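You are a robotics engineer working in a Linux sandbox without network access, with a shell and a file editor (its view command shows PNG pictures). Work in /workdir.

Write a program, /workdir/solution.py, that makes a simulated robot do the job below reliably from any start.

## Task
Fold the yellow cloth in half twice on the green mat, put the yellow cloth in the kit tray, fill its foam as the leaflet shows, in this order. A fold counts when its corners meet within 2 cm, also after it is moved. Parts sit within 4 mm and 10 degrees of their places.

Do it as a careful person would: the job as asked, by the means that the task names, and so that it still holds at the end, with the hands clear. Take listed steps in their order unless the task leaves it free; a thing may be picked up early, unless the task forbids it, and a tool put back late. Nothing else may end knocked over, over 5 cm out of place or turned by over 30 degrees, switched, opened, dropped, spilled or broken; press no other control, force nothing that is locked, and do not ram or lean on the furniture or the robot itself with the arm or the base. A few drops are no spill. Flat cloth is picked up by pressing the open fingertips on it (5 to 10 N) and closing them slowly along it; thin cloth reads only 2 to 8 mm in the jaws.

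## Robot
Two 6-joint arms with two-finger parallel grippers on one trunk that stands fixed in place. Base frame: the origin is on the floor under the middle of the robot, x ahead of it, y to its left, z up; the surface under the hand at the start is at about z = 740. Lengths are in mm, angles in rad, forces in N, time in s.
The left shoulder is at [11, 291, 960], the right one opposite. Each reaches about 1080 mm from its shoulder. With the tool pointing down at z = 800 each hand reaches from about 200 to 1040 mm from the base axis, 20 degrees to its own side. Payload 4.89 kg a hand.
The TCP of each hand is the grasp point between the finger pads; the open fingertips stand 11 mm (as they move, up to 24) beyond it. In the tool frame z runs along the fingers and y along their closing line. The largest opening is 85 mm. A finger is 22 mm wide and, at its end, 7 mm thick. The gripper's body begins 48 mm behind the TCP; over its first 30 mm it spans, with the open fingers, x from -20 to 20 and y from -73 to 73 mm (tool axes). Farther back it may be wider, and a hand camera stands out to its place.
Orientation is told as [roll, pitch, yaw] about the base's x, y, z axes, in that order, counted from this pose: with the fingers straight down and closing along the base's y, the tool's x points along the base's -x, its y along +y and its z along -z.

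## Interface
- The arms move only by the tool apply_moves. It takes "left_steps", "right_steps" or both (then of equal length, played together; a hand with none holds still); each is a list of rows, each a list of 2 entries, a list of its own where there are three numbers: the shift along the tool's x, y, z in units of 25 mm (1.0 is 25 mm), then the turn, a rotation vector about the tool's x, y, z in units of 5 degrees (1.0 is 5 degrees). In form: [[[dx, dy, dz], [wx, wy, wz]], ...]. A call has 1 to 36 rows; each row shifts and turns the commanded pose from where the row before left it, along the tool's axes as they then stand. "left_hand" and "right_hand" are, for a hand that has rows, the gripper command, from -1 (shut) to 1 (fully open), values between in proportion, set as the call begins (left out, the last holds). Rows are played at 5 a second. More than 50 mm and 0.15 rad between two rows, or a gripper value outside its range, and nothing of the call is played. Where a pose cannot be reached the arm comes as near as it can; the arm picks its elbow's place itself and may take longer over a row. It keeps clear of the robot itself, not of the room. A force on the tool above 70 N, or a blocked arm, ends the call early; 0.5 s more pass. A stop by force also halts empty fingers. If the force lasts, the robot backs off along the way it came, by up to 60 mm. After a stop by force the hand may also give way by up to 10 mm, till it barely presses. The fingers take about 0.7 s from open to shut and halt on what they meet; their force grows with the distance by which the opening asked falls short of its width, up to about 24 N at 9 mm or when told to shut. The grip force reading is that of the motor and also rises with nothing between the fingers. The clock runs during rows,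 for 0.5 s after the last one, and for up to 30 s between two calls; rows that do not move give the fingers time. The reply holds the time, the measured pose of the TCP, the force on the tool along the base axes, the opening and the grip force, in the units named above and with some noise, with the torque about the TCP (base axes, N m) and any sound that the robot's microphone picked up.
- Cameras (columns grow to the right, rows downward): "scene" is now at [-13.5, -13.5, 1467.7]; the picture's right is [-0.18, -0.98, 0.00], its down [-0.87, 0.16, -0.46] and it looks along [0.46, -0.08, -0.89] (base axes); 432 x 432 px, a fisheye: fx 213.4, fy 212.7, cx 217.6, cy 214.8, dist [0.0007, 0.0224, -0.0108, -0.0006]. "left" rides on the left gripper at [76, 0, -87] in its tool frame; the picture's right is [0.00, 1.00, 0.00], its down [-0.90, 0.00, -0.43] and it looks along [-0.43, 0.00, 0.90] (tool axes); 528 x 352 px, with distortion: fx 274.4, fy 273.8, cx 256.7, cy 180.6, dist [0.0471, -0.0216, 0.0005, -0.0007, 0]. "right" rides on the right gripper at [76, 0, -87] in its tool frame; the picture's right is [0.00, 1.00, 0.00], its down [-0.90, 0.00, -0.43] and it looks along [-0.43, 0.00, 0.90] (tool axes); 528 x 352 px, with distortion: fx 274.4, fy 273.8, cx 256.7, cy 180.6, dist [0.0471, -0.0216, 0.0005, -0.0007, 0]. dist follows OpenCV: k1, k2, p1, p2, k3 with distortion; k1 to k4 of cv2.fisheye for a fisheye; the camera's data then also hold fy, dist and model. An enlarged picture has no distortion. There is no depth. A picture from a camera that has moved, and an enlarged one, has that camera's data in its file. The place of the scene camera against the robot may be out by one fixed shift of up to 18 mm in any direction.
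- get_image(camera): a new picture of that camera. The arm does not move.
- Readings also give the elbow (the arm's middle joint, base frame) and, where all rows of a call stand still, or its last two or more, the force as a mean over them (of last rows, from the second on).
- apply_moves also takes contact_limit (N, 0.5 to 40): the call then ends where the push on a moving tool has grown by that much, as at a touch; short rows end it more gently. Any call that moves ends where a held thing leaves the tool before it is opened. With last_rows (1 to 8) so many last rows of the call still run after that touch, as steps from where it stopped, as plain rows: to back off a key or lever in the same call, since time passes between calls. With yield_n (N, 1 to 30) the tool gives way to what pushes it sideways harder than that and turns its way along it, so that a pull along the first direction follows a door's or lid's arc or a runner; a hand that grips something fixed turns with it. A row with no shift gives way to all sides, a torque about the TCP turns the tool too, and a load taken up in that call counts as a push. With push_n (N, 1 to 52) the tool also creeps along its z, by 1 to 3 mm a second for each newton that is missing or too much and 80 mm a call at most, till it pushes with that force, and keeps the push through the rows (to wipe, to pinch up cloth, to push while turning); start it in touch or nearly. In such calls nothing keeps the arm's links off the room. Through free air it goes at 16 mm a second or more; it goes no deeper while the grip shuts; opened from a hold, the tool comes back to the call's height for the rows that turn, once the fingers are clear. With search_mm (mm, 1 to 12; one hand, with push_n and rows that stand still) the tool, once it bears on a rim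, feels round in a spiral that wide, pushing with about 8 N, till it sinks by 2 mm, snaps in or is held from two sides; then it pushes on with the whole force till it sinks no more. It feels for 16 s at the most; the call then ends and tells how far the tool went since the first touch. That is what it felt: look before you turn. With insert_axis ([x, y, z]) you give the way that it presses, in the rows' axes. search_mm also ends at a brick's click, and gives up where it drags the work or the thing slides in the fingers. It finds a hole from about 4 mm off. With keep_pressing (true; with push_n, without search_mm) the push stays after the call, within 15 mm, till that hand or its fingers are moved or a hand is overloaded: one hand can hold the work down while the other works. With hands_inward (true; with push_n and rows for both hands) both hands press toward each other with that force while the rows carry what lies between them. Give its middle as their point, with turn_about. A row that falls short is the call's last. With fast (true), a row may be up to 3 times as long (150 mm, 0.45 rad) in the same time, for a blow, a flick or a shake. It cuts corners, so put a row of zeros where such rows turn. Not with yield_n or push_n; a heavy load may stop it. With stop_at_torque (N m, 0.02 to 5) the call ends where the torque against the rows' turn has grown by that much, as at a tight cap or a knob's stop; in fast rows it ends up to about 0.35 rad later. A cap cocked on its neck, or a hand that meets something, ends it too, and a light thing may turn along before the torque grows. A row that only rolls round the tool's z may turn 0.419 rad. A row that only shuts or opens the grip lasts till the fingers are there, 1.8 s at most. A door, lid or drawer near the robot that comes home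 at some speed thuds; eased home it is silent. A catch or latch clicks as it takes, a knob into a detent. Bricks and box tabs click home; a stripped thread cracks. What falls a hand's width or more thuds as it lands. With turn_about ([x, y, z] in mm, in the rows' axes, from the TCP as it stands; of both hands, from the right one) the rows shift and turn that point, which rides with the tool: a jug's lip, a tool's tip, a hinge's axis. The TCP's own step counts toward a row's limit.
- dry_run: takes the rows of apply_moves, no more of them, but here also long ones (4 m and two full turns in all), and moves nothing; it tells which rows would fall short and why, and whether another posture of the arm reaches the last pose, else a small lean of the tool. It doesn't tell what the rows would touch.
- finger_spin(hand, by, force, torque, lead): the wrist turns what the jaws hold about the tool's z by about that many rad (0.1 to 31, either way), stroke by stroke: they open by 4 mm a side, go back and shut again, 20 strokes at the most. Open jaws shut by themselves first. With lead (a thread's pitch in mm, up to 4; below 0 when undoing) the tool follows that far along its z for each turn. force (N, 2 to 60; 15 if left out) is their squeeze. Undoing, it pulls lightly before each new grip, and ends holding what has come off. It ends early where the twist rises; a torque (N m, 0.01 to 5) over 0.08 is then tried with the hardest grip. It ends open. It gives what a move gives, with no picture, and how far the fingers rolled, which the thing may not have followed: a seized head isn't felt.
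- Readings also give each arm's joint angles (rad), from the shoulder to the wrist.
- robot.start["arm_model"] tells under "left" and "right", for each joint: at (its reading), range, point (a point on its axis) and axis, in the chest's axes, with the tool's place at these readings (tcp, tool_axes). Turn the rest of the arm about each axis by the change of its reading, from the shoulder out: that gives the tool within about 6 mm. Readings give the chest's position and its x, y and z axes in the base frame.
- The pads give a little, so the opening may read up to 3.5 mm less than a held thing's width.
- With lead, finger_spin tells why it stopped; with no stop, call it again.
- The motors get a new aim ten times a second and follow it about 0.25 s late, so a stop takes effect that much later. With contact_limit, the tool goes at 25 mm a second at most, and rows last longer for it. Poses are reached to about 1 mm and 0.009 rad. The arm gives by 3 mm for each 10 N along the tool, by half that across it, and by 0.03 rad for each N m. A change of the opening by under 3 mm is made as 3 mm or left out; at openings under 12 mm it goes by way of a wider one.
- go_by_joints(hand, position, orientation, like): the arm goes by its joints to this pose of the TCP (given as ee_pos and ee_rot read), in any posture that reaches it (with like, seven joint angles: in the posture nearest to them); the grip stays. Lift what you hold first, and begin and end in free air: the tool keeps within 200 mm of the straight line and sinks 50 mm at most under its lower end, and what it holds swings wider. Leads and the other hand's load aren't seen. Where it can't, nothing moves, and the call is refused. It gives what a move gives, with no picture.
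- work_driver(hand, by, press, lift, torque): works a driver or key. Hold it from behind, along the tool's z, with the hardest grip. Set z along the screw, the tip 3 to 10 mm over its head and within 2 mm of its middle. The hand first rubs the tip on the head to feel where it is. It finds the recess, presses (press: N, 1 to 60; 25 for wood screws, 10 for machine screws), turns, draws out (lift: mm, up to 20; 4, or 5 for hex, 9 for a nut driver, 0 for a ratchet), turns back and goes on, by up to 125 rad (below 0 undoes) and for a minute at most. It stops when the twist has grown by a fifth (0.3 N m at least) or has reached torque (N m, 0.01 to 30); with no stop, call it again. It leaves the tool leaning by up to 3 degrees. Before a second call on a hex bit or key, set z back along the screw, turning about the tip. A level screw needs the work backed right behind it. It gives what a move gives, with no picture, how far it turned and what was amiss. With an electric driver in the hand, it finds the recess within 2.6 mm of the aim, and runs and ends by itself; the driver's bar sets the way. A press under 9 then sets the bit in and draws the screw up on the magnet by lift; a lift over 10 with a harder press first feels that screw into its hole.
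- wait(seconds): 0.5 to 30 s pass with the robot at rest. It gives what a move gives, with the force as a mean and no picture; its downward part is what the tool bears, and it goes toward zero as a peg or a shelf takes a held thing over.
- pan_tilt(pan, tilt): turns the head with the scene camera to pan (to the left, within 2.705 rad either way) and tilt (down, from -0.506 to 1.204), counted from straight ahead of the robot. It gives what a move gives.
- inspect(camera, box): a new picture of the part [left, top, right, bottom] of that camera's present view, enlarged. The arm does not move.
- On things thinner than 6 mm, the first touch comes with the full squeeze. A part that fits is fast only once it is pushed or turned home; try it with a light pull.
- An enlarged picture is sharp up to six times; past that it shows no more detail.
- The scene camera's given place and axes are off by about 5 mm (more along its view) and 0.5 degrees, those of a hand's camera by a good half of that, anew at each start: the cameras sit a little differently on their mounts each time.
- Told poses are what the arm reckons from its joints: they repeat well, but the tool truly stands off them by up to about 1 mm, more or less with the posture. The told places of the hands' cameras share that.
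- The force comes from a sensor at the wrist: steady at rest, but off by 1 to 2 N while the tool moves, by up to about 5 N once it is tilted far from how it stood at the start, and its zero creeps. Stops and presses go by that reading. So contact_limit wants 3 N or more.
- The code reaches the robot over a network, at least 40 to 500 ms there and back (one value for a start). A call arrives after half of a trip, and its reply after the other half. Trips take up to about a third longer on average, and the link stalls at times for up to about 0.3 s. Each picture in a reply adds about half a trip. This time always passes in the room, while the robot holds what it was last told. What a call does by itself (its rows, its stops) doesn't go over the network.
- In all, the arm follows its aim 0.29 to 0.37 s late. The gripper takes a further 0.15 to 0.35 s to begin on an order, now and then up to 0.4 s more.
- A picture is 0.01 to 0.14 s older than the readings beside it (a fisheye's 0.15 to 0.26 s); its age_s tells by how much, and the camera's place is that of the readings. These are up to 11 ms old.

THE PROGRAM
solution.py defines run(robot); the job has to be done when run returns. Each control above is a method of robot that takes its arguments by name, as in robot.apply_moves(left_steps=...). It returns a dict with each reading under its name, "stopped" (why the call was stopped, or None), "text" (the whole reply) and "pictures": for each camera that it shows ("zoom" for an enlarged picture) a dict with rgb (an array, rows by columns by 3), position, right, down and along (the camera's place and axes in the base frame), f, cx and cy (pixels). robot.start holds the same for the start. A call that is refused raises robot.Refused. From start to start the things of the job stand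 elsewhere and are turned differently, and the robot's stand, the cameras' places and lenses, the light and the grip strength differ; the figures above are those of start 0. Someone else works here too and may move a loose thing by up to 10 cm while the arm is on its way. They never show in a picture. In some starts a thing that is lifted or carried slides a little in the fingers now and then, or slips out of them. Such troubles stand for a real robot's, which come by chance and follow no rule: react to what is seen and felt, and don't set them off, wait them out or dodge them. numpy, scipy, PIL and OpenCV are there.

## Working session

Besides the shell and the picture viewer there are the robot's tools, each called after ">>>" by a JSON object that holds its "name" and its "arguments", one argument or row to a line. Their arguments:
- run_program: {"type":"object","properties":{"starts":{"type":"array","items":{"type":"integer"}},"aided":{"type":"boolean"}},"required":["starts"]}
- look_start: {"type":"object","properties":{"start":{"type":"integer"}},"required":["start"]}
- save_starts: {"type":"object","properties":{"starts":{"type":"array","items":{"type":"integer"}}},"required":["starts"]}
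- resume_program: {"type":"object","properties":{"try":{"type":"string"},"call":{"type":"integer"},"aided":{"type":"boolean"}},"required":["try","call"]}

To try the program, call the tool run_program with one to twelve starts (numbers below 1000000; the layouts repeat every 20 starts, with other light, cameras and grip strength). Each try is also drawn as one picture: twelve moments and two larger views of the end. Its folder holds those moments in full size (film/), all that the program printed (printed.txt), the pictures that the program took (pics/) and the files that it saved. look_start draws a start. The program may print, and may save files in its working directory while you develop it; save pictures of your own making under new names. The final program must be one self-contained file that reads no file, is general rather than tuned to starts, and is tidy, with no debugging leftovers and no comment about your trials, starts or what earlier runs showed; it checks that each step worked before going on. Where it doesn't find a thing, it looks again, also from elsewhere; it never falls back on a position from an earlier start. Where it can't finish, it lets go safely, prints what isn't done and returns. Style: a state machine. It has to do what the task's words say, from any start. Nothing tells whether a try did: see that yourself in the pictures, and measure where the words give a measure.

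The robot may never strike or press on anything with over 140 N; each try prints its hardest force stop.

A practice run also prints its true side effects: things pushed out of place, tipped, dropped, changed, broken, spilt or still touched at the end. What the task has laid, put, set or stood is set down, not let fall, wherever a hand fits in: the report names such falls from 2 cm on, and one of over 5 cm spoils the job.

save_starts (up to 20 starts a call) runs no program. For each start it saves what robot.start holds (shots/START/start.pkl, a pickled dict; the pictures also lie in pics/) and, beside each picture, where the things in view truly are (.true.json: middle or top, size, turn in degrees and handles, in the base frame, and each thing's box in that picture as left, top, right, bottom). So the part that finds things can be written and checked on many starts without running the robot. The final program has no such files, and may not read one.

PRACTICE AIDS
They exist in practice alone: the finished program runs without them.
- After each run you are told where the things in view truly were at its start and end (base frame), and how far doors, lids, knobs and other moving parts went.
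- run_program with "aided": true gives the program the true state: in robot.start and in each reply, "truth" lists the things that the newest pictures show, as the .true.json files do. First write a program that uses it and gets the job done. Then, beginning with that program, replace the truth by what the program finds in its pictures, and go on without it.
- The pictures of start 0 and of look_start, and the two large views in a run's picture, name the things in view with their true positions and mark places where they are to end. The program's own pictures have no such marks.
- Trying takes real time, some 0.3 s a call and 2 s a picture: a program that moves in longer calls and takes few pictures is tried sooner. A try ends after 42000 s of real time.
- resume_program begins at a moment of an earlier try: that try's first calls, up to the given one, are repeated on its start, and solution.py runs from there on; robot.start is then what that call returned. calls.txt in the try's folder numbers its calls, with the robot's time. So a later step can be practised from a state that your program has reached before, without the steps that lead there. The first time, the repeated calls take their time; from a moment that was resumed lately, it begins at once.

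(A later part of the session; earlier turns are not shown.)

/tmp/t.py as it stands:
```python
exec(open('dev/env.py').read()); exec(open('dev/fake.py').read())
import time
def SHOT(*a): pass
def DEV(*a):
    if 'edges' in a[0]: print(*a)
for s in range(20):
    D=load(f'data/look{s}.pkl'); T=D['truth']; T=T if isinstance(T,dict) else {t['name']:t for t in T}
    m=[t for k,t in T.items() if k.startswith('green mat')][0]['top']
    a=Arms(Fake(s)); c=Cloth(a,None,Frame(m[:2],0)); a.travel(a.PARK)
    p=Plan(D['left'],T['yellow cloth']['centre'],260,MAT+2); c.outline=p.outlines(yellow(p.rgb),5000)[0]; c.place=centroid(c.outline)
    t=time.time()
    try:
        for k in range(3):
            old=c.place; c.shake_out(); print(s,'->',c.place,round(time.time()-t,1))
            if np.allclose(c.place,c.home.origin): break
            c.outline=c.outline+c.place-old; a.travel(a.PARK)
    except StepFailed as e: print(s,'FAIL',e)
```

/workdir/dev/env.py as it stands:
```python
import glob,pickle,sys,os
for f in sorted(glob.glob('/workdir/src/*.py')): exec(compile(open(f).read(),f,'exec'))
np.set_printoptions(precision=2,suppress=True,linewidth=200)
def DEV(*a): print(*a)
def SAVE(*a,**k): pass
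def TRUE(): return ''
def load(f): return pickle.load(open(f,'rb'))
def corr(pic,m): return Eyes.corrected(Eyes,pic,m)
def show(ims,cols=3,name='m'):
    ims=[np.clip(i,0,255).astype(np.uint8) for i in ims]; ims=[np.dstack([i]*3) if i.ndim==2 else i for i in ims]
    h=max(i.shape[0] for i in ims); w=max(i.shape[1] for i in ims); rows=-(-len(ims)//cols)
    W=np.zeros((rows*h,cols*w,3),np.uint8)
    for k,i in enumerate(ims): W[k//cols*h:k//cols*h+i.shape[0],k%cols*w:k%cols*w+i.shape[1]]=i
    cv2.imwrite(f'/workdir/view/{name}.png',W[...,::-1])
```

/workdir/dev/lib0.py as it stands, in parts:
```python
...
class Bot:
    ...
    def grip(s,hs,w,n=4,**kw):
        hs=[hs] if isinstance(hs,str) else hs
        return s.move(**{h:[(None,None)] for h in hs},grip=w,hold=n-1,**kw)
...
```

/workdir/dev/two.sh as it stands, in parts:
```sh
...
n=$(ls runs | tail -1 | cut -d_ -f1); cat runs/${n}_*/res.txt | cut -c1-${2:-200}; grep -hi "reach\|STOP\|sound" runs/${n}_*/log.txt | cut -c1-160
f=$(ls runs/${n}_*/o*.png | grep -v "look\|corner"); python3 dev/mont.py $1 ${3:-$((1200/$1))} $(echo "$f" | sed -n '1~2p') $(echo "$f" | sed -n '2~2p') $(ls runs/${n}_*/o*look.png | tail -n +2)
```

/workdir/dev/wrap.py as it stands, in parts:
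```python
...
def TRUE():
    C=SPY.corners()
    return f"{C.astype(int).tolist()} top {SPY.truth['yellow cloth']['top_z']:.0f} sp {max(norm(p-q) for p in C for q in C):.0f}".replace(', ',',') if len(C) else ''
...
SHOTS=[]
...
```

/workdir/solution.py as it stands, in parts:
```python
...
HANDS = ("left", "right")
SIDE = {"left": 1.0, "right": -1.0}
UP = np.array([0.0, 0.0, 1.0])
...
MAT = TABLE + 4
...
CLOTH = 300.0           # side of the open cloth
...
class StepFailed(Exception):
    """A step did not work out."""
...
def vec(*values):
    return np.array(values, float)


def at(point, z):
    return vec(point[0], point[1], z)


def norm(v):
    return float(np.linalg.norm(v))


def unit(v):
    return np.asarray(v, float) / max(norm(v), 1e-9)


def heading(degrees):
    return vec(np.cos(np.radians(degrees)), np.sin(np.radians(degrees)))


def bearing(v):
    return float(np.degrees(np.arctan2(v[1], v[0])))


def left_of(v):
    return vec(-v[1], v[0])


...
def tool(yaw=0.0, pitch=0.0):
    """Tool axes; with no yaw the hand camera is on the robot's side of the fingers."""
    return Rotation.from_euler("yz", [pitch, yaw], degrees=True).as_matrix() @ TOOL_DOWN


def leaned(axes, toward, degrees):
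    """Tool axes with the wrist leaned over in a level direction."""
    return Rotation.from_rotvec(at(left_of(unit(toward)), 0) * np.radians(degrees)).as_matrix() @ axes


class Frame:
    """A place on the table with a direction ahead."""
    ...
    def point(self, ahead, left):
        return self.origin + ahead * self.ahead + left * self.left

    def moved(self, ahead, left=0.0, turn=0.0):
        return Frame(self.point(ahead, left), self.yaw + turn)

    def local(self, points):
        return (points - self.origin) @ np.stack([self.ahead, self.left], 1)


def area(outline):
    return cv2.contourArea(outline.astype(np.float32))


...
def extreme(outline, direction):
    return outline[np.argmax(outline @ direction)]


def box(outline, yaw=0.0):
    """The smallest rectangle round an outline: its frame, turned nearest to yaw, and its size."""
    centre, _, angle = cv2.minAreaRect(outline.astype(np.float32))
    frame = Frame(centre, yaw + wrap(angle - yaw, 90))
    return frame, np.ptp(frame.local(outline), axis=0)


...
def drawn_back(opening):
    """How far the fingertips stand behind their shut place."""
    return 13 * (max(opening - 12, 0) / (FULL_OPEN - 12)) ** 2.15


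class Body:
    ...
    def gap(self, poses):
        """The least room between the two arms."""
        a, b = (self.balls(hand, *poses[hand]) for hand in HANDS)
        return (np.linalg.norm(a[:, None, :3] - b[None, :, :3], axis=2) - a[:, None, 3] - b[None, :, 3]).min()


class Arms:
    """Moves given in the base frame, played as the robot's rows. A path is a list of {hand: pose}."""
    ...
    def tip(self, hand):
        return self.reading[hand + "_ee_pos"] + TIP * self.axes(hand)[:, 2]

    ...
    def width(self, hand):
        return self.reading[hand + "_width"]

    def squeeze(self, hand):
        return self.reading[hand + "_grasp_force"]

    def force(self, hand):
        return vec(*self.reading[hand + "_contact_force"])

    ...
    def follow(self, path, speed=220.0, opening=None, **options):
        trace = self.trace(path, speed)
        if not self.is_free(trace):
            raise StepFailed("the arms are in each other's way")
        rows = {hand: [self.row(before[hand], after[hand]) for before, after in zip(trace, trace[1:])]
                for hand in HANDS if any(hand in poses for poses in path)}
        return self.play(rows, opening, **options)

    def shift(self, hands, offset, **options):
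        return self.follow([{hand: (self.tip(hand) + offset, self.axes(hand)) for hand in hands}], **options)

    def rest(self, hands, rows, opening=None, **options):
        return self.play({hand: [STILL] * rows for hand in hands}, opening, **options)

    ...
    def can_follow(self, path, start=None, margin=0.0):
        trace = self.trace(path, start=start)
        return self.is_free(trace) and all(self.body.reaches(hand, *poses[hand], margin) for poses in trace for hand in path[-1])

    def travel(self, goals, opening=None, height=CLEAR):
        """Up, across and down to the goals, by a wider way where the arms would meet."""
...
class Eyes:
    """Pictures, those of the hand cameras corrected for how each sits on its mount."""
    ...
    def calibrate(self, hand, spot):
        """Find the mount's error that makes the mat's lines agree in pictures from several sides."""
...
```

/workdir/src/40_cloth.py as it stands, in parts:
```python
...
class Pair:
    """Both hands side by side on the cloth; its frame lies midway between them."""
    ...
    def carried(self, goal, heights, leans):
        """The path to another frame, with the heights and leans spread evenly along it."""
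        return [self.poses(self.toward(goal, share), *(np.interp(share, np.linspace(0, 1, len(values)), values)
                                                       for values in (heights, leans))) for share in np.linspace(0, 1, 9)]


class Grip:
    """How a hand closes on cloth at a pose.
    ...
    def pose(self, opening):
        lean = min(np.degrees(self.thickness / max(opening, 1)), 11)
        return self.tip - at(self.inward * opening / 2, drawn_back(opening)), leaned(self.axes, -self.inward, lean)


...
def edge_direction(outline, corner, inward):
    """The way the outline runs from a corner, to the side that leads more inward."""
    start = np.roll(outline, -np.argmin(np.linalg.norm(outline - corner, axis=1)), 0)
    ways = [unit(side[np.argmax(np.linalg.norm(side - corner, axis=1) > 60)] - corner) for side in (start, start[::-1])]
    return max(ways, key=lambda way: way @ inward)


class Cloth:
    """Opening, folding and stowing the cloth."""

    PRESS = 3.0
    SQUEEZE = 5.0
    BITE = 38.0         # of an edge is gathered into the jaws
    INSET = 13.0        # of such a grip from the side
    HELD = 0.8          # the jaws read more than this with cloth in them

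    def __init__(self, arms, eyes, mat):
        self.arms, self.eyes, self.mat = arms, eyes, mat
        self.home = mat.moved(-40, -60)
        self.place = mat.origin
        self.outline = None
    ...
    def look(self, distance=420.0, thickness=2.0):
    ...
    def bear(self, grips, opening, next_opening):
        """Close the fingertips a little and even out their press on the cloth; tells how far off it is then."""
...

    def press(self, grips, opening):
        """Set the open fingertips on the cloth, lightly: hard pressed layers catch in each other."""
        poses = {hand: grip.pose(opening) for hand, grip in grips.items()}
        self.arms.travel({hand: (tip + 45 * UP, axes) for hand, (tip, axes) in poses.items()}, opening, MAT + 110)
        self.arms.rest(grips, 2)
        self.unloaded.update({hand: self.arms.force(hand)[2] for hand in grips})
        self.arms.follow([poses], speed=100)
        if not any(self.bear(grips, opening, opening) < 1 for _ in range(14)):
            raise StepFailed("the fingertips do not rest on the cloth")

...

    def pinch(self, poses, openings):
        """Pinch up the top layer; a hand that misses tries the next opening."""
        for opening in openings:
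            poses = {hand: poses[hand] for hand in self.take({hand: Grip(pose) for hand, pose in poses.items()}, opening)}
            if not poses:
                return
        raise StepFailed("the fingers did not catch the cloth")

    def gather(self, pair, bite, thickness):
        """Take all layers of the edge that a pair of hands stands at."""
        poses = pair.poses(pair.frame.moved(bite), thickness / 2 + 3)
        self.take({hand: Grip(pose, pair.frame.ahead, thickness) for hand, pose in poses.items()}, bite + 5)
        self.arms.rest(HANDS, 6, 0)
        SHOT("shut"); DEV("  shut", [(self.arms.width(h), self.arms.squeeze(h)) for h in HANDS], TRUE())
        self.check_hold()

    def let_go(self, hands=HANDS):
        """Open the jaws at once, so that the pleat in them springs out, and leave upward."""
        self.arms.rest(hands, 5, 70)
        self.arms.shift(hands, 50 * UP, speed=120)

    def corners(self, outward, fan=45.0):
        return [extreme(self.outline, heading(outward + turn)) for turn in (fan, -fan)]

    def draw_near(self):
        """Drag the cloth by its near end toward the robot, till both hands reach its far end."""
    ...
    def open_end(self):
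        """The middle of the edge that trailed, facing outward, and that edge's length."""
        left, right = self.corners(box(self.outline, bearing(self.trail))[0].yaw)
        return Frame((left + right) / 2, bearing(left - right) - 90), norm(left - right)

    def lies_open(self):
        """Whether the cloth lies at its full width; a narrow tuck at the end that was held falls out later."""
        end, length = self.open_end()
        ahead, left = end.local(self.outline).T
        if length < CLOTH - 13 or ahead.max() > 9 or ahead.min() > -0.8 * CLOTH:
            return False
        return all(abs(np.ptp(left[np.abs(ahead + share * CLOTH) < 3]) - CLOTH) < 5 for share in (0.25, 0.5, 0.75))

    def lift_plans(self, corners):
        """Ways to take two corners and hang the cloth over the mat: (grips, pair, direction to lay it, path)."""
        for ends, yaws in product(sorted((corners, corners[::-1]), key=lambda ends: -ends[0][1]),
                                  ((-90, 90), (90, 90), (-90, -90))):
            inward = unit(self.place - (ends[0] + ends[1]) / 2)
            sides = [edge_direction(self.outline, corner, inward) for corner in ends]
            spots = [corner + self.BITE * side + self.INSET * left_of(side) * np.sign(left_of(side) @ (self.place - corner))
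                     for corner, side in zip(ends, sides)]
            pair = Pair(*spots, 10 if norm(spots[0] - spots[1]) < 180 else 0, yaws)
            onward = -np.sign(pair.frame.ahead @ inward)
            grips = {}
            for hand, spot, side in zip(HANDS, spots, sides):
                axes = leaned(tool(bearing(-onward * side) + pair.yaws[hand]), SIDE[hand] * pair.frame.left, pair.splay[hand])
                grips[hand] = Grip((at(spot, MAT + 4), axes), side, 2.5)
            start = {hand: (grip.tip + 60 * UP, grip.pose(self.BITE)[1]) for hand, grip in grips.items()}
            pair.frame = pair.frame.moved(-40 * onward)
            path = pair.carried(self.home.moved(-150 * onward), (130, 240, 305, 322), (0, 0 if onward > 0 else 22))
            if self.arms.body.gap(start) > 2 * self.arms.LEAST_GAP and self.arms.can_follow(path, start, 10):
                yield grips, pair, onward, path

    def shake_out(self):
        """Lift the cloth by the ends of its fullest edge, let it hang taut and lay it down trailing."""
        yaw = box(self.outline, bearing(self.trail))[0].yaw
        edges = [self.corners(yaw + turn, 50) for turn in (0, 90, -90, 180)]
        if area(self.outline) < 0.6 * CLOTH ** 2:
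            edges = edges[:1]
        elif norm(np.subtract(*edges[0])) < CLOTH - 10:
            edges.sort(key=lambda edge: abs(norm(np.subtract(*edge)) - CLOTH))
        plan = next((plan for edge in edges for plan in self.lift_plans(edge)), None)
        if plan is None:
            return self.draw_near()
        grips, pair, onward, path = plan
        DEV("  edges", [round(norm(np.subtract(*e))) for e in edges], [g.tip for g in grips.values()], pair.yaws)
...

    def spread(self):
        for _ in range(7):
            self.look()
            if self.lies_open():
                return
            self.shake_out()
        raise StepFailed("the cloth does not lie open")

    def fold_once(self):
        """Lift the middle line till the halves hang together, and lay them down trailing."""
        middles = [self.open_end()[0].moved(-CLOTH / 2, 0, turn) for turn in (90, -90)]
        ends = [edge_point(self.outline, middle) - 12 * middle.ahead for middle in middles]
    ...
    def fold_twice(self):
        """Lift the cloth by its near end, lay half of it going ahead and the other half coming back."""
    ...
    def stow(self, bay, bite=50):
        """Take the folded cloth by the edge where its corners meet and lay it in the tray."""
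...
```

View /workdir/view/m.png

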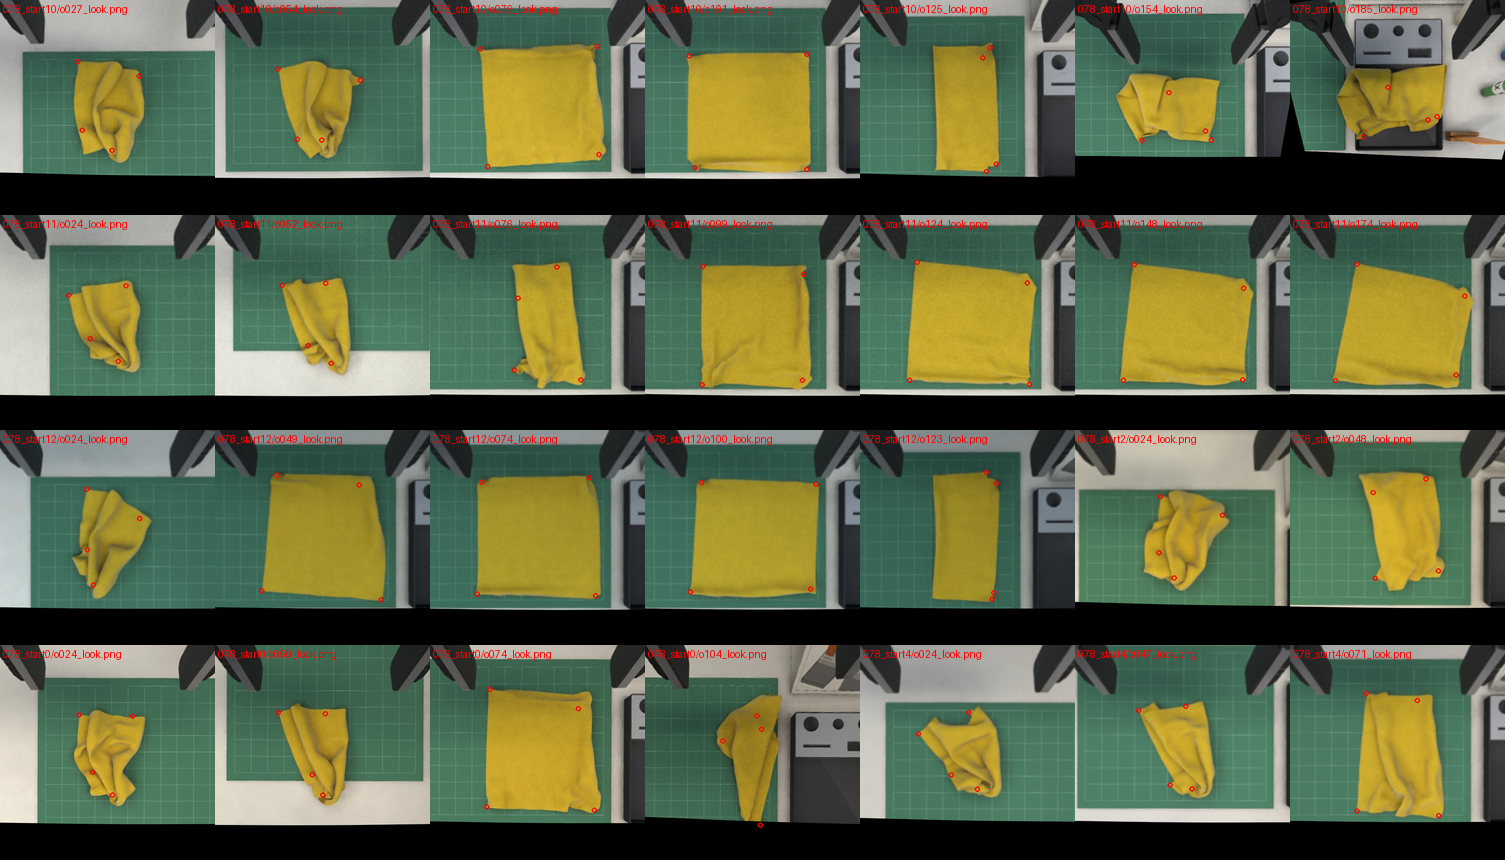

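```bash
cd /workdir
python3 - <<'E'
s=open('src/40_cloth.py').read()
a=s.index('    def press('); b=s.index('    def pinch(')
s=s[:a]+'''    def settle(self, grips, opening):
        if not any(self.bear(grips, opening, opening) < 1 for _ in range(14)):
            raise StepFailed("the fingertips do not rest on the cloth")

    def take(self, grips, opening, step=9):
        """Set the open fingertips on the cloth and close them step by step; tells which hands caught nothing."""
        poses = {hand: grip.pose(opening) for hand, grip in grips.items()}
        self.arms.travel({hand: (tip + 45 * UP, axes) for hand, (tip, axes) in poses.items()}, opening, MAT + 110)
        self.arms.rest(grips, 2)
        self.unloaded.update({hand: self.arms.force(hand)[2] for hand in grips})
        self.arms.follow([poses], speed=100)
        self.settle(grips, opening)
        DEV("  pressed", {h: round(self.arms.tip(h)[2] - MAT + drawn_back(opening), 1) for h in grips})
        openings = np.linspace(opening, 7, round((opening - 7) / step) + 1)
        for before, after in zip(openings, openings[1:]):
            self.bear(grips, before, after)
        self.arms.rest(grips, 7, 0)
        DEV("  take", {h: (self.arms.width(h), self.arms.squeeze(h)) for h in grips}, TRUE())
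        return [hand for hand in grips if self.arms.width(hand) < self.HELD]

    def smooth_out(self, poses, outward):
        """Undo a pinch: press the pleat's feet on the mat and draw them apart."""
        grips = {hand: Grip(pose, -outward) for hand, pose in poses.items()}
        self.arms.follow([poses], speed=60)
        self.settle(grips, 0)
        SHOT("down")
        for before, after in ((0, 14), (14, 26), (26, 38), (38, 47), (47, 55)):
            self.bear(grips, before, after)
        SHOT("flat")
        self.arms.shift(HANDS, 50 * UP, speed=120)

'''+s[b:]
s=s.replace('''for hand, pose in poses.items()}, bite + 5)
        self.arms.rest(HANDS, 6, 0)
        SHOT("shut"); DEV("  shut", [(self.arms.width(h), self.arms.squeeze(h)) for h in HANDS], TRUE())
''','''for hand, pose in poses.items()}, bite + 5, 5)
        SHOT("shut")
''').replace("    SQUEEZE = 5.0\n","    FLAP = 48.0         # a pleat this far from the hem falls open again by its weight\n")
a=s.index('    def lies_open('); b=s.index('    def spread(')
s=s[:a]+'''    def lies_open(self):
        corners = [extreme(self.outline, heading(box(self.outline)[0].yaw + turn)) for turn in (45, 135, 225, 315)]
        return (area(self.outline) > 0.975 * CLOTH ** 2
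                and min(norm(corners[i] - corners[i + 2]) for i in range(2)) > CLOTH * np.sqrt(2) - 9)

    def lift_plans(self, corners):
        """Ways to take two corners and hang the cloth over the mat: (grips, pair, direction to lay it, path)."""
        for ends, yaws in product(sorted((corners, corners[::-1]), key=lambda ends: -ends[0][1]),
                                  ((-90, 90), (90, 90), (-90, -90))):
            inward = unit(self.place - (ends[0] + ends[1]) / 2)
            sides = [edge_direction(self.outline, corner, inward) for corner in ends]
            spots = [corner + self.FLAP * side + self.INSET * left_of(side) * np.sign(left_of(side) @ (self.place - corner))
                     for corner, side in zip(ends, sides)]
            pair = Pair(*spots, np.interp(norm(spots[0] - spots[1]), (80, 180), (14, 0)), yaws)
            onward = -np.sign(pair.frame.ahead @ inward)
            grips = {hand: (at(spot, MAT + 4), leaned(tool(bearing(-onward * side) + pair.yaws[hand]),
                                                      SIDE[hand] * pair.frame.left, pair.splay[hand]))
                     for hand, spot, side in zip(HANDS, spots, sides)}
            start = {hand: (tip + 60 * UP, axes) for hand, (tip, axes) in grips.items()}
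            pair.frame = pair.frame.moved(-40 * onward)
            path = pair.carried(self.home.moved(-150 * onward), (120, 215, 275, 290), (0, 0 if onward > 0 else 22))
            if self.arms.body.gap(start) > 2 * self.arms.LEAST_GAP and self.arms.can_follow(path, start, 10):
                yield grips, pair, onward, path

    def shake_out(self):
        """Lift the cloth by the ends of its fullest edge, let it hang taut and lay it down trailing."""
        yaw = box(self.outline, bearing(self.trail))[0].yaw
        edges = [self.corners(yaw + turn, 50) for turn in (0, 90, -90, 180)]
        if area(self.outline) < 0.45 * CLOTH ** 2:
            edges = edges[:1]
        elif norm(np.subtract(*edges[0])) < CLOTH - 5:
            edges.sort(key=lambda edge: abs(norm(np.subtract(*edge)) - CLOTH))
        plan = next((plan for edge in edges for plan in self.lift_plans(edge)), None)
        if plan is None:
            return self.draw_near()
        grips, pair, onward, path = plan
        DEV("  edges", [round(norm(np.subtract(*e))) for e in edges], [g[0] for g in grips.values()], pair.yaws)
        self.pinch(grips, (50, 56, 62))
        self.arms.follow(path)
        hang, lean = self.home.moved(-150 * onward), 0 if onward > 0 else 22
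        pair.half, pair.splay = 145, dict.fromkeys(HANDS, 0)
        self.arms.follow([pair.poses(hang, 290, lean)], speed=20, contact_limit=3)
        pair.half = norm(self.arms.tip("left") - self.arms.tip("right")) / 2 - 1
        DEV("  gap", round(2 * pair.half + 2), onward, [self.arms.width(h) for h in HANDS], TRUE())
        self.arms.follow([pair.poses(hang.moved(onward * run), height, lean if height > 180 else 0) for run, height in
                          ((-15, 255), (30, 212), (160, 75), (220, 34), (250, 26))], speed=150)
        self.smooth_out(pair.poses(hang.moved(onward * 230), 4), onward * hang.ahead)
        self.place, self.trail = self.home.origin, -onward * self.home.ahead

'''+s[b:]
open('src/40_cloth.py','w').write(s)
E
cat > dev/j2.py <<'E'
def run(robot):
    arms=Arms(robot); eyes=Eyes(robot,arms); s=int(_os.getcwd().split('start')[-1])
    import glob
    bay=vec(*SPY.truth['kit tray_top']['top'][:2]); m=bay+[95,370]
    f=sorted(glob.glob(f'/workdir/runs/*_start{s}/mount.pkl'))
    if f: eyes.mount=_pickle.load(open(f[-1],'rb'))
    else: eyes.calibrate('left',m+vec(-90,-50)); _pickle.dump(eyes.mount,open('mount.pkl','wb'))
    c=Cloth(arms,eyes,Frame(m,0)); c.place=vec(*SPY.truth['yellow cloth']['centre'][:2])
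    if s==10: SHOTS[:]=HANDS
    c.look(); n=0
    while n<3 and not c.lies_open():
        c.shake_out(); n+=np.allclose(c.place,c.home.origin); c.look()
E
cat > dev/short.sh <<'E'
#!/bin/bash
n=${1:-$(ls runs | tail -1 | cut -d_ -f1)}
for d in $(ls -d runs/${n}_* | sort -V); do echo "== ${d#runs/}"; grep -v "calibrate\| mat \|pressed" $d/res.txt | sed -e 's/\[\[.*\]\] top//; s/\[array.*)\]//; s/left/l/g; s/right/r/g' | tr -d "'" | cut -c1-90 | tr -s ' ' | tr '\n' ';'; echo; done
E
cat > dev/rows.py <<'E'
import sys,glob,cv2,numpy as np,re
n,w=sys.argv[1],int(sys.argv[2]); sl=eval('slice('+sys.argv[3]+')') if len(sys.argv)>3 else slice(None); per=int(sys.argv[4]) if len(sys.argv)>4 else 1
only=sys.argv[5].split(',') if len(sys.argv)>5 else None
ds=sorted(glob.glob(f'runs/{n}_*'),key=lambda d:int(d.split('start')[-1])); ds=[d for d in ds if not only or d.split('start')[-1] in only]
R=[sorted(glob.glob(d+'/o*look.png'))[sl] for d in ds]; m=max(map(len,R))
W=np.zeros((-(-len(R)//per)*w,m*per*w,3),np.uint8)
for i,r in enumerate(R):
    for j,f in enumerate(r):
        im=cv2.imread(f); c=int(im.shape[0]*.1); im=cv2.resize(im[c:-c,c:-c],(w,w),interpolation=cv2.INTER_AREA)
        cv2.putText(im,f.split('start')[-1][:-9],(2,12),0,.45,(255,255,255),1); W[i//per*w:i//per*w+w,(i%per*m+j)*w:(i%per*m+j+1)*w]=im
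cv2.imwrite('view/m.png',W)
E
python3 /tmp/t.py 2>&1 | cut -c1-120 | head -40; cat src/*.py dev/j2.py dev/wrap.py > solution.py
```

```text
0 -> [652.38 186.35] 0.1
  edges [157] [array([694.12, 246.52, 748.  ]), array([692.44, 118.31, 748.  ])] {'left': -90, 'right': 90}
0 -> [735. 120.] 0.2
1 -> [635.47 212.42] 0.1
  edges [163] [array([682.7 , 281.31, 748.  ]), array([666.72, 141.95, 748.  ])] {'left': -90, 'right': 90}
1 -> [685. 120.] 0.2
  edges [158] [array([868.64, 206.16, 748.  ]), array([815.31,  92.31, 748.  ])] {'left': -90, 'right': 90}
2 -> [685. 120.] 0.1
3 -> [631.95 198.54] 0.1
  edges [151] [array([693.9 , 247.41, 748.  ]), array([658.63, 129.82, 748.  ])] {'left': -90, 'right': 90}
3 -> [685. 120.] 0.2
4 -> [616.19 166.13] 0.1
  edges [159] [array([633.41, 246.11, 748.  ]), array([683.74, 120.45, 748.  ])] {'left': -90, 'right': 90}
4 -> [635. 120.] 0.2
  edges [154] [array([701.25, 278.06, 748.  ]), array([706.7 , 147.54, 748.  ])] {'left': -90, 'right': 90}
5 -> [635. 120.] 0.1
6 -> [696.1 112.7] 0.1
  edges [141] [array([778.17, 176.82, 748.  ]), array([711.72,  39.07, 748.  ])] {'left': -90, 'right': 90}
6 -> [735.  20.] 0.2
7 -> [683.97 126.2 ] 0.1
  edges [199] [array([720.39, 210.77, 748.  ]), array([730.78,  44.04, 748.  ])] {'left': -90, 'right': 90}
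7 -> [735.  70.] 0.2
  edges [203] [array([771.52, 327.07, 748.  ]), array([740.37, 167.64, 748.  ])] {'left': -90, 'right': 90}
8 -> [685.  70.] 0.1
  edges [166] [array([755.81, 315.28, 748.  ]), array([715.75, 197.84, 748.  ])] {'left': -90, 'right': 90}
9 -> [635. 120.] 0.1
  edges [149] [array([844.7 , 224.46, 748.  ]), array([821.37,  87.17, 748.  ])] {'left': -90, 'right': 90}
10 -> [685.  70.] 0.1
11 -> [594.96 199.38] 0.1
  edges [154] [array([614.72, 273.59, 748.  ]), array([645.63, 141.5 , 748.  ])] {'left': -90, 'right': 90}
11 -> [685. 120.] 0.2
  edges [172] [array([791.43, 280.02, 748.  ]), array([728.45, 156.79, 748.  ])] {'left': -90, 'right': 90}
12 -> [635. 120.] 0.1
Traceback (most recent call last):
  File "/tmp/t.py", line 8, in <module>
    m=[t for k,t in T.items() if k.startswith('green mat')][0]['top']
      ~~~~~~~~~~~~~~~~~~~~~~~~~~~~~~~~~~~~~~~~~~~~~~~~~~~~~^^^
IndexError: list index out of range
```

```bash
cd /workdir && python3 - <<'E'
s=open('src/40_cloth.py').read()
s=s.replace('''        SHOT("flat")
''','''        SHOT("flat"); DEV("  flat", TRUE())
        self.arms.shift(HANDS, at(30 * outward, 0), speed=40)
''')
open('src/40_cloth.py','w').write(s)
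E
cat src/*.py dev/j2.py dev/wrap.py > solution.py
```

```text
(no output)
```

>>> {"name": "run_program", "arguments": {
  "starts": [8,10,11,12],
  "aided": true
}}

```text
start 8: the program ran to its end; ended at 209 s after 103 calls; force stops 0; side effects: none; picture: runs/079_start8/film.png
truly, at the start (base frame, mm): yellow cloth middle [698.0, 249.0, 759.0], its own corners [[672.0, 286.0, 745.0], [611.0, 240.0, 745.0], [788.0, 169.0, 745.0], [808.0, 329.0, 745.0]], 37% lying open; green mat top [725.0, 130.0, 744.0], turned 90.0 degrees; kit tray top [630.0, -240.0, 744.0], turned -90.0 degrees; blue spray bottle middle [698.0, -439.0, 789.0], turned -10.0 degrees; red primer bottle middle [774.0, -457.0, 774.0], turned -23.0 degrees; green wax tube middle [704.0, -530.0, 780.0], turned -162.0 degrees; pocket squeegee middle [559.0, -395.0, 789.0], turned -90.0 degrees; felt block middle [633.0, -402.0, 770.0], turned 83.0 degrees
truly, at the end (base frame, mm): yellow cloth middle [718.0, 66.0, 747.0], its own corners [[574.0, 205.0, 747.0], [599.0, -87.0, 745.0], [754.0, -75.0, 745.0], [837.0, 198.0, 748.0]], 79% lying open; green mat top [725.0, 130.0, 744.0], turned 90.0 degrees; kit tray top [630.0, -240.0, 744.0], turned -90.0 degrees; blue spray bottle middle [698.0, -439.0, 789.0], turned -10.0 degrees; red primer bottle middle [774.0, -457.0, 774.0], turned -23.0 degrees; green wax tube middle [704.0, -530.0, 780.0], turned -162.0 degrees; pocket squeegee middle [559.0, -395.0, 789.0], turned -90.0 degrees; felt block middle [633.0, -402.0, 770.0], turned 83.0 degrees; kit tray middle [680.0, -240.0, 755.0], turned -90.0 degrees

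start 10: the program ran to its end; ended at 113 s after 53 calls; force stops 0; side effects: microfibre is still touched; picture: runs/079_start10/film.png
truly, at the start (base frame, mm): yellow cloth middle [765.0, 160.0, 759.0], its own corners [[732.0, 224.0, 764.0], [683.0, 152.0, 745.0], [863.0, 86.0, 745.0], [898.0, 235.0, 745.0]], 36% lying open; green mat top [725.0, 130.0, 744.0], turned 90.0 degrees; kit tray top [630.0, -240.0, 744.0], turned -90.0 degrees; blue spray bottle middle [762.0, -516.0, 789.0], turned 160.0 degrees; red primer bottle middle [791.0, -411.0, 774.0], turned -31.0 degrees; green wax tube middle [669.0, -463.0, 780.0], turned -139.0 degrees; pocket squeegee middle [559.0, -395.0, 789.0], turned -90.0 degrees; felt block middle [852.0, -409.0, 770.0], turned 109.0 degrees; kit tray middle [680.0, -240.0, 755.0], turned -90.0 degrees
truly, at the end (base frame, mm): yellow cloth middle [713.0, 56.0, 778.0], its own corners [[610.0, 173.0, 745.0], [652.0, -68.0, 842.0], [772.0, -68.0, 755.0], [830.0, 193.0, 745.0]], 60% lying open; green mat top [725.0, 130.0, 744.0], turned 90.0 degrees; kit tray top [630.0, -240.0, 744.0], turned -90.0 degrees; red primer bottle middle [791.0, -411.0, 774.0], turned -31.0 degrees; pocket squeegee middle [559.0, -395.0, 789.0], turned -90.0 degrees; felt block middle [852.0, -409.0, 770.0], turned 109.0 degrees; kit tray middle [680.0, -240.0, 755.0], turned -90.0 degrees; cleaning kit leaflet middle [984.0, -335.0, 873.0], turned -90.0 degrees

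start 11: the program ran to its end; ended at 225 s after 119 calls; force stops 0; side effects: none; picture: runs/079_start11/film.png
truly, at the start (base frame, mm): yellow cloth middle [712.0, 268.0, 760.0], its own corners [[697.0, 321.0, 745.0], [642.0, 253.0, 745.0], [825.0, 234.0, 745.0], [802.0, 373.0, 745.0]], 31% lying open; green mat top [725.0, 180.0, 744.0], turned 90.0 degrees; kit tray top [630.0, -190.0, 744.0], turned -90.0 degrees; blue spray bottle middle [753.0, -392.0, 789.0], turned 173.0 degrees; red primer bottle middle [735.0, -325.0, 774.0], turned 180.0 degrees; green wax tube middle [492.0, -222.0, 780.0], turned -61.0 degrees; pocket squeegee middle [559.0, -345.0, 789.0], turned -90.0 degrees; felt block middle [501.0, -461.0, 770.0], turned -5.0 degrees; kit tray middle [680.0, -190.0, 755.0], turned -90.0 degrees
truly, at the end (base frame, mm): yellow cloth middle [636.0, 118.0, 747.0], its own corners [[633.0, 278.0, 746.0], [675.0, -16.0, 746.0], [723.0, -39.0, 756.0], [751.0, 254.0, 745.0]], 62% lying open; green mat top [725.0, 180.0, 744.0], turned 90.0 degrees; kit tray top [630.0, -190.0, 744.0], turned -90.0 degrees; blue spray bottle middle [753.0, -392.0, 789.0], turned 173.0 degrees; red primer bottle middle [735.0, -325.0, 774.0], turned 180.0 degrees; green wax tube middle [492.0, -222.0, 780.0], turned -61.0 degrees; pocket squeegee middle [559.0, -345.0, 789.0], turned -90.0 degrees; felt block middle [501.0, -461.0, 770.0], turned -5.0 degrees; kit tray middle [680.0, -190.0, 755.0], turned -90.0 degrees

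start 12: the program ran to its end; ended at 236 s after 107 calls; force stops 0; side effects: none; picture: runs/079_start12/film.png
truly, at the start (base frame, mm): yellow cloth middle [701.0, 238.0, 763.0], its own corners [[696.0, 281.0, 745.0], [611.0, 266.0, 745.0], [772.0, 154.0, 745.0], [843.0, 282.0, 746.0]], 33% lying open; green mat top [675.0, 180.0, 744.0], turned 90.0 degrees; kit tray top [580.0, -190.0, 744.0], turned -90.0 degrees; blue spray bottle middle [337.0, -281.0, 789.0], turned 79.0 degrees; red primer bottle middle [458.0, -436.0, 774.0], turned 142.0 degrees; green wax tube middle [650.0, -427.0, 780.0], turned 102.0 degrees; pocket squeegee middle [509.0, -345.0, 789.0], turned -90.0 degrees; felt block middle [695.0, -379.0, 770.0], turned -166.0 degrees; kit tray middle [630.0, -190.0, 755.0], turned -90.0 degrees
truly, at the end (base frame, mm): yellow cloth middle [650.0, 115.0, 746.0], its own corners [[504.0, 258.0, 745.0], [520.0, -40.0, 745.0], [712.0, -25.0, 745.0], [734.0, 269.0, 747.0]], 84% lying open; green mat top [675.0, 180.0, 744.0], turned 90.0 degrees; kit tray top [580.0, -190.0, 744.0], turned -90.0 degrees; blue spray bottle middle [337.0, -281.0, 789.0], turned 79.0 degrees; red primer bottle middle [458.0, -436.0, 774.0], turned 142.0 degrees; green wax tube middle [650.0, -427.0, 780.0], turned 102.0 degrees; pocket squeegee middle [509.0, -345.0, 789.0], turned -90.0 degrees; felt block middle [695.0, -379.0, 770.0], turned -166.0 degrees; kit tray middle [630.0, -190.0, 755.0], turned -90.0 degrees; cleaning kit leaflet middle [902.0, -343.0, 873.0], turned -91.0 degrees
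```

```bash
cd /workdir && bash dev/short.sh; python3 dev/rows.py 079 270
```

```text
== 079_start8
3 look 32920 [231. 199.] -23.1 798 sp 216;3 edges [200] {l: -90, r: 90};16 take {l: (4.7, 3.3), r: (3.7, 30.3)} 798 sp 213;18 gap 230 1.0 [2.5, 3.7] 1053 sp 298;30 flat 779 sp 339;35 look 68194 [257. 283.] 3.8 767 sp 337;35 edges [270, 262, 250, 239] {l: -90, r: 90};48 take {l: (6.5, 5.0), r: (2.5, 23.9)} 767 sp 326;50 gap 271 -1.0 [2.5, 2.5] 1050 sp 347;62 flat 776 sp 368;67 look 72546 [261. 299.] 2.4 775 sp 367;67 edges [297, 240, 251, 289] {l: -90, r: 90};82 take {l: (2.5, 31.0), r: (5.3, 4.2)} 775 sp 360;84 gap 276 1.0 [2.5, 2.5] 1045 sp 344;98 flat 773 sp 358;103 look 69996 [280. 301.] 3.0 773 sp 371;
== 079_start10
3 look 33467 [246. 170.] 0.0 792 sp 230;3 edges [148] {l: -90, r: 90};18 take {l: (2.4, 32.9), r: (6.8, 3.9)} 789 sp 212;20 gap 243 1.0 [2.4, 3.3] 1047 sp 344;35 flat 771 sp 372;40 look 72394 [261. 301.] -4.1 773 sp 373;40 edges [298, 248, 248, 275] {l: -90, r: 90};52 take {l: (5.9, 4.1), r: (2.4, 32.5)} 771 sp 359;53 FAILED stopped in row 5 (l hand): the held thing l the tool; the commanded pose is now ;
== 079_start11
3 look 27739 [222. 168.] 7.1 798 sp 200;21 take {l: (8.0, 7.9)} 795 sp 209;27 look 29818 [238. 167.] 3.9 794 sp 222;27 edges [159] {l: -90, r: 90};40 take {l: (2.4, 30.6), r: (4.0, 5.3)} 796 sp 214;42 gap 230 1.0 [2.4, 2.8] 1049 sp 339;54 flat 772 sp 354;59 look 67689 [259. 291.] 4.4 765 sp 349;59 edges [287, 257, 246, 239] {l: -90, r: 90};73 take {l: (2.4, 26.3), r: (2.4, 31.0)} 766 sp 338;75 gap 272 -1.0 [2.4, 2.4] 1045 sp 350;85 flat 763 sp 360;90 look 69480 [251. 306.] -5.9 768 sp 362;90 edges [304, 292, 246, 212] {l: -90, r: 90};103 take {l: (2.4, 30.7), r: (2.4, 30.8)} 770 sp 366;105 gap 277 -1.0 [2.4, 2.4] 1044 sp 313;114 flat 769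 sp 316;119 look 55143 [197. 314.] -4.4 770 sp 330;
== 079_start12
3 look 29715 [238. 186.] -35.5 812 sp 233;3 edges [172] {l: -90, r: 90};18 take {l: (2.4, 34.1), r: (7.7, 13.3)} 802 sp 215;20 gap 228 1.0 [2.4, 3.2] 1055 sp 301;33 flat 775 sp 328;38 look 65208 [256. 270.] 3.3 772 sp 330;38 edges [258, 253, 249, 239] {l: -90, r: 90};53 take {l: (2.4, 34.8), r: (2.4, 29.1)} 772 sp 321;55 gap 274 -1.0 [2.4, 2.4] 1046 sp 356;70 flat 775 sp 372;75 look 73320 [259. 303.] 2.7 762 sp 372;75 edges [296, 238, 257, 302] {l: -90, r: 90};87 take {l: (2.4, 34.6), r: (2.4, 34.9)} 771 sp 360;89 gap 275 1.0 [2.4, 2.4] 1047 sp 356;102 flat 774 sp 376;107 look 73948 [259. 304.] 2.1 764 sp 376;
```

View /workdir/view/m.png

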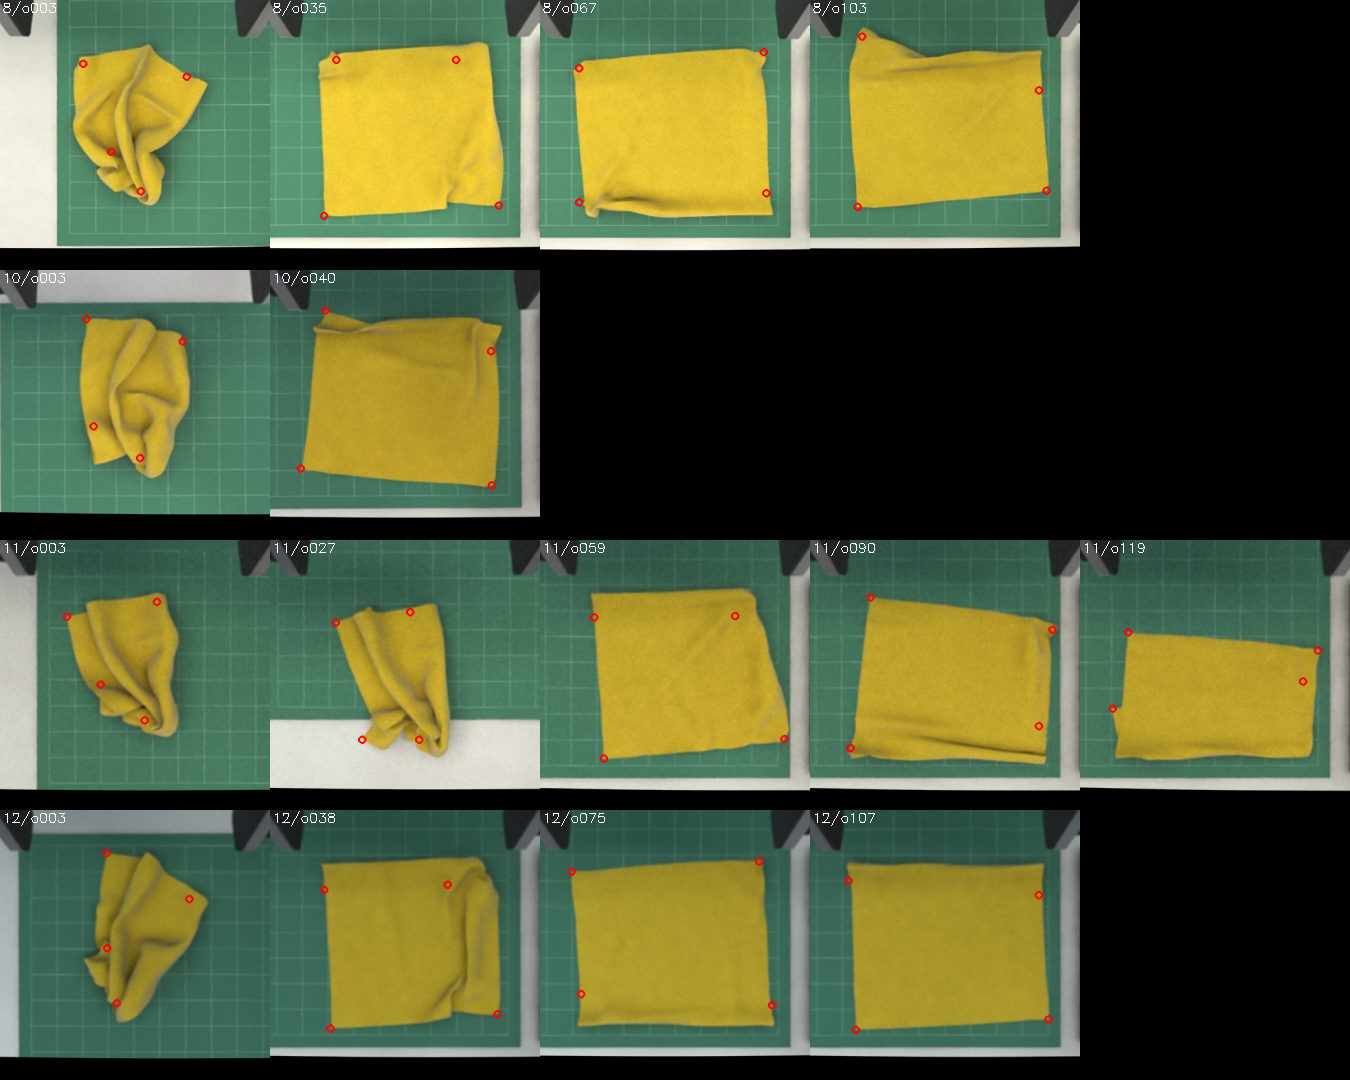

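```bash
cd /workdir
grep -A2 "^1[3-6] " runs/079_start8/log.txt | cut -c1-150 | grep -v "^--"; python3 - <<'E'
s=open('src/40_cloth.py').read()
a=s.index('    def smooth_out('); b=s.index('    def pinch(')
s=s[:a]+s[b:]
s=s.replace('''        openings = np.linspace(opening, 7, round((opening - 7) / step) + 1)
        for before, after in zip(openings, openings[1:]):
            self.bear(grips, before, after)
        self.arms.rest(grips, 7, 0)
''','''        openings = [*np.linspace(opening, 14, round((opening - 14) / step) + 1), 0]
        for before, after in zip(openings, openings[1:]):
            self.bear(grips, before, after)
        for _ in range(5):
            if min(map(self.arms.squeeze, grips)) < 15:
                self.arms.rest(grips, 2)
''')
a=s.index('    def settle('); b=s.index('    def take(')
s=s[:a]+s[b:]
s=s.replace('''        self.settle(grips, opening)
''','''        if not any(self.bear(grips, opening, opening) < 1 for _ in range(14)):
            raise StepFailed("the fingertips do not rest on the cloth")
''')
s=s.replace("self.inward * opening / 2, drawn_back","self.inward * max(opening, 5) / 2, drawn_back")
a=s.index('    def lies_open('); b=s.index('    def lift_plans(')
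s=s[:a]+'''    def lies_open(self):
        """Whether the cloth lies at its full width; the tuck at the end that was held falls out later."""
        end, length = self.open_end()
        ahead, left = end.local(self.outline).T
        if length < CLOTH - 8 or ahead.max() > 9 or ahead.min() > -0.8 * CLOTH:
            return False
        DEV("  widths", length, [round(np.ptp(left[np.abs(ahead + share * CLOTH) < 3])) for share in (0.1, 0.25, 0.5, 0.7)])
        return all(abs(np.ptp(left[np.abs(ahead + share * CLOTH) < 3]) - CLOTH) < 6 for share in (0.25, 0.5, 0.7))

'''+s[b:]
s=s.replace('''        if area(self.outline) < 0.45 * CLOTH ** 2:
            edges = edges[:1]
        elif norm(np.subtract(*edges[0])) < CLOTH - 5:
''','''        if not crosswise:
            edges = edges[:1]
        else:
''').replace('def shake_out(self):','def shake_out(self, crosswise=False):')
s=s.replace('''                          ((-15, 255), (30, 212), (160, 75), (220, 34), (250, 26))], speed=150)
        self.smooth_out(pair.poses(hang.moved(onward * 230), 4), onward * hang.ahead)
''','''                          ((-15, 255), (30, 212), (160, 75), (220, 24), (250, 10))], speed=150)
        self.arms.rest(HANDS, 4, 26)
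        self.arms.follow([pair.poses(hang.moved(onward * run), height) for run, height in ((295, 16), (295, 60))], speed=90)
''')
s=s.replace('''        for _ in range(7):
            self.look()
            if self.lies_open():
                return
            self.shake_out()
''','''        for _ in range(7):
            self.look()
            if self.lies_open():
                return
            try:
                self.shake_out()
            except HoldLost as e:
                DEV("LOST", e)
                self.set_down()
''')
s=s.replace('''    def corners(self, outward''','''    def set_down(self):
        """Lay whatever the fingers still hold on the mat, trailing, and let it go."""
        hands = [hand for hand in HANDS if self.HELD < self.arms.width(hand) < 14]
        if hands:
            middle = np.mean([self.arms.tip(hand) for hand in hands], 0)
            onward = 1 if middle[0] < self.home.origin[0] else -1
            self.arms.shift(HANDS, at(self.home.point(110 * onward, 0), MAT + 25) - middle, speed=120)
            self.place, self.trail = self.home.origin, -onward * self.home.ahead
        self.let_go()

    def corners(self, outward''')
open('src/40_cloth.py','w').write(s)
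E
cat > dev/j2.py <<'E'
def run(robot):
    arms=Arms(robot); eyes=Eyes(robot,arms); s=int(_os.getcwd().split('start')[-1])
    import glob
    if 'kit tray_top' not in SPY.truth: arms.travel(arms.PARK); robot.pan_tilt(pan=0,tilt=0.9); robot.get_image(camera='scene')
    bay=vec(*SPY.truth['kit tray_top']['top'][:2]); m=bay+[95,370]
    f=sorted(glob.glob(f'/workdir/runs/*_start{s}/mount.pkl'))
    if f: eyes.mount=_pickle.load(open(f[-1],'rb'))
    else: eyes.calibrate('left',m+vec(-90,-50)); _pickle.dump(eyes.mount,open('mount.pkl','wb'))
    c=Cloth(arms,eyes,Frame(m,0)); c.place=vec(*SPY.truth['yellow cloth']['centre'][:2])
    def apart(k): C=SPY.corners(); return max(sorted(norm(p-q) for q in C)[k] for p in C)
    c.spread(); c.fold_once(); DEV('FOLD1',apart(1))
    if apart(1)>24: return
    c.fold_twice(); DEV('FOLD2',apart(3))
    if apart(3)>28: return
    c.stow(Frame(bay,0),50 if s%2 else 62); DEV('STOW',apart(3))
E
cat src/*.py dev/j2.py dev/wrap.py > solution.py
```

```text
13 t=23.7 r=78 take>bear>nudge  {left_steps: 4, right_steps: 4, left_hand: -0.43, right_hand: -0.43}
     l [769.1, 330.2, 770.0] [   0.2   -2.5 -100.3] F[-0.1, 0.0, 2.9] w21.7 g1.0
     r [741.2, 168.0, 770.8] [ 0.6 -2.4 63.5] F[1.7, -1.5, 2.7] w22.0 g1.2
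14 t=25.8 r=90 take>bear>nudge  {left_steps: 4, right_steps: 4, left_hand: -0.63, right_hand: -0.63}
     l [769.5, 330.2, 770.3] [   0.3   -2.5 -100.3] F[0.7, -0.1, 3.0] w12.7 g1.0
     r [740.8, 167.9, 771.0] [ 0.2 -2.4 63.4] F[2.2, -2.6, 4.1] w12.7 g2.6
15 t=27.8 r=103 take>bear>nudge  {left_steps: 4, right_steps: 4, left_hand: -0.84, right_hand: -0.84}
     l [769.8, 330.1, 770.9] [   0.4   -2.5 -100.2] F[1.1, -0.2, 4.0] w4.7 g3.0
     r [740.6, 167.9, 771.1] [ 0.6 -2.3 63.4] F[2.1, -1.2, 2.2] w9.3 g12.1
16 t=34.8 r=151 shake_out>pinch>take  {left_steps: 7, right_steps: 7, left_hand: -1.0, right_hand: -1.0}
     l [769.8, 330.1, 770.9] [   0.4   -2.5 -100.2] F[1.1, -0.3, 4.0] w4.7 g3.3
     r [740.2, 168.7, 771.2] [ 0.5 -2.4 63.4] F[0.5, -1.2, 2.4] w3.7 g30.3
```

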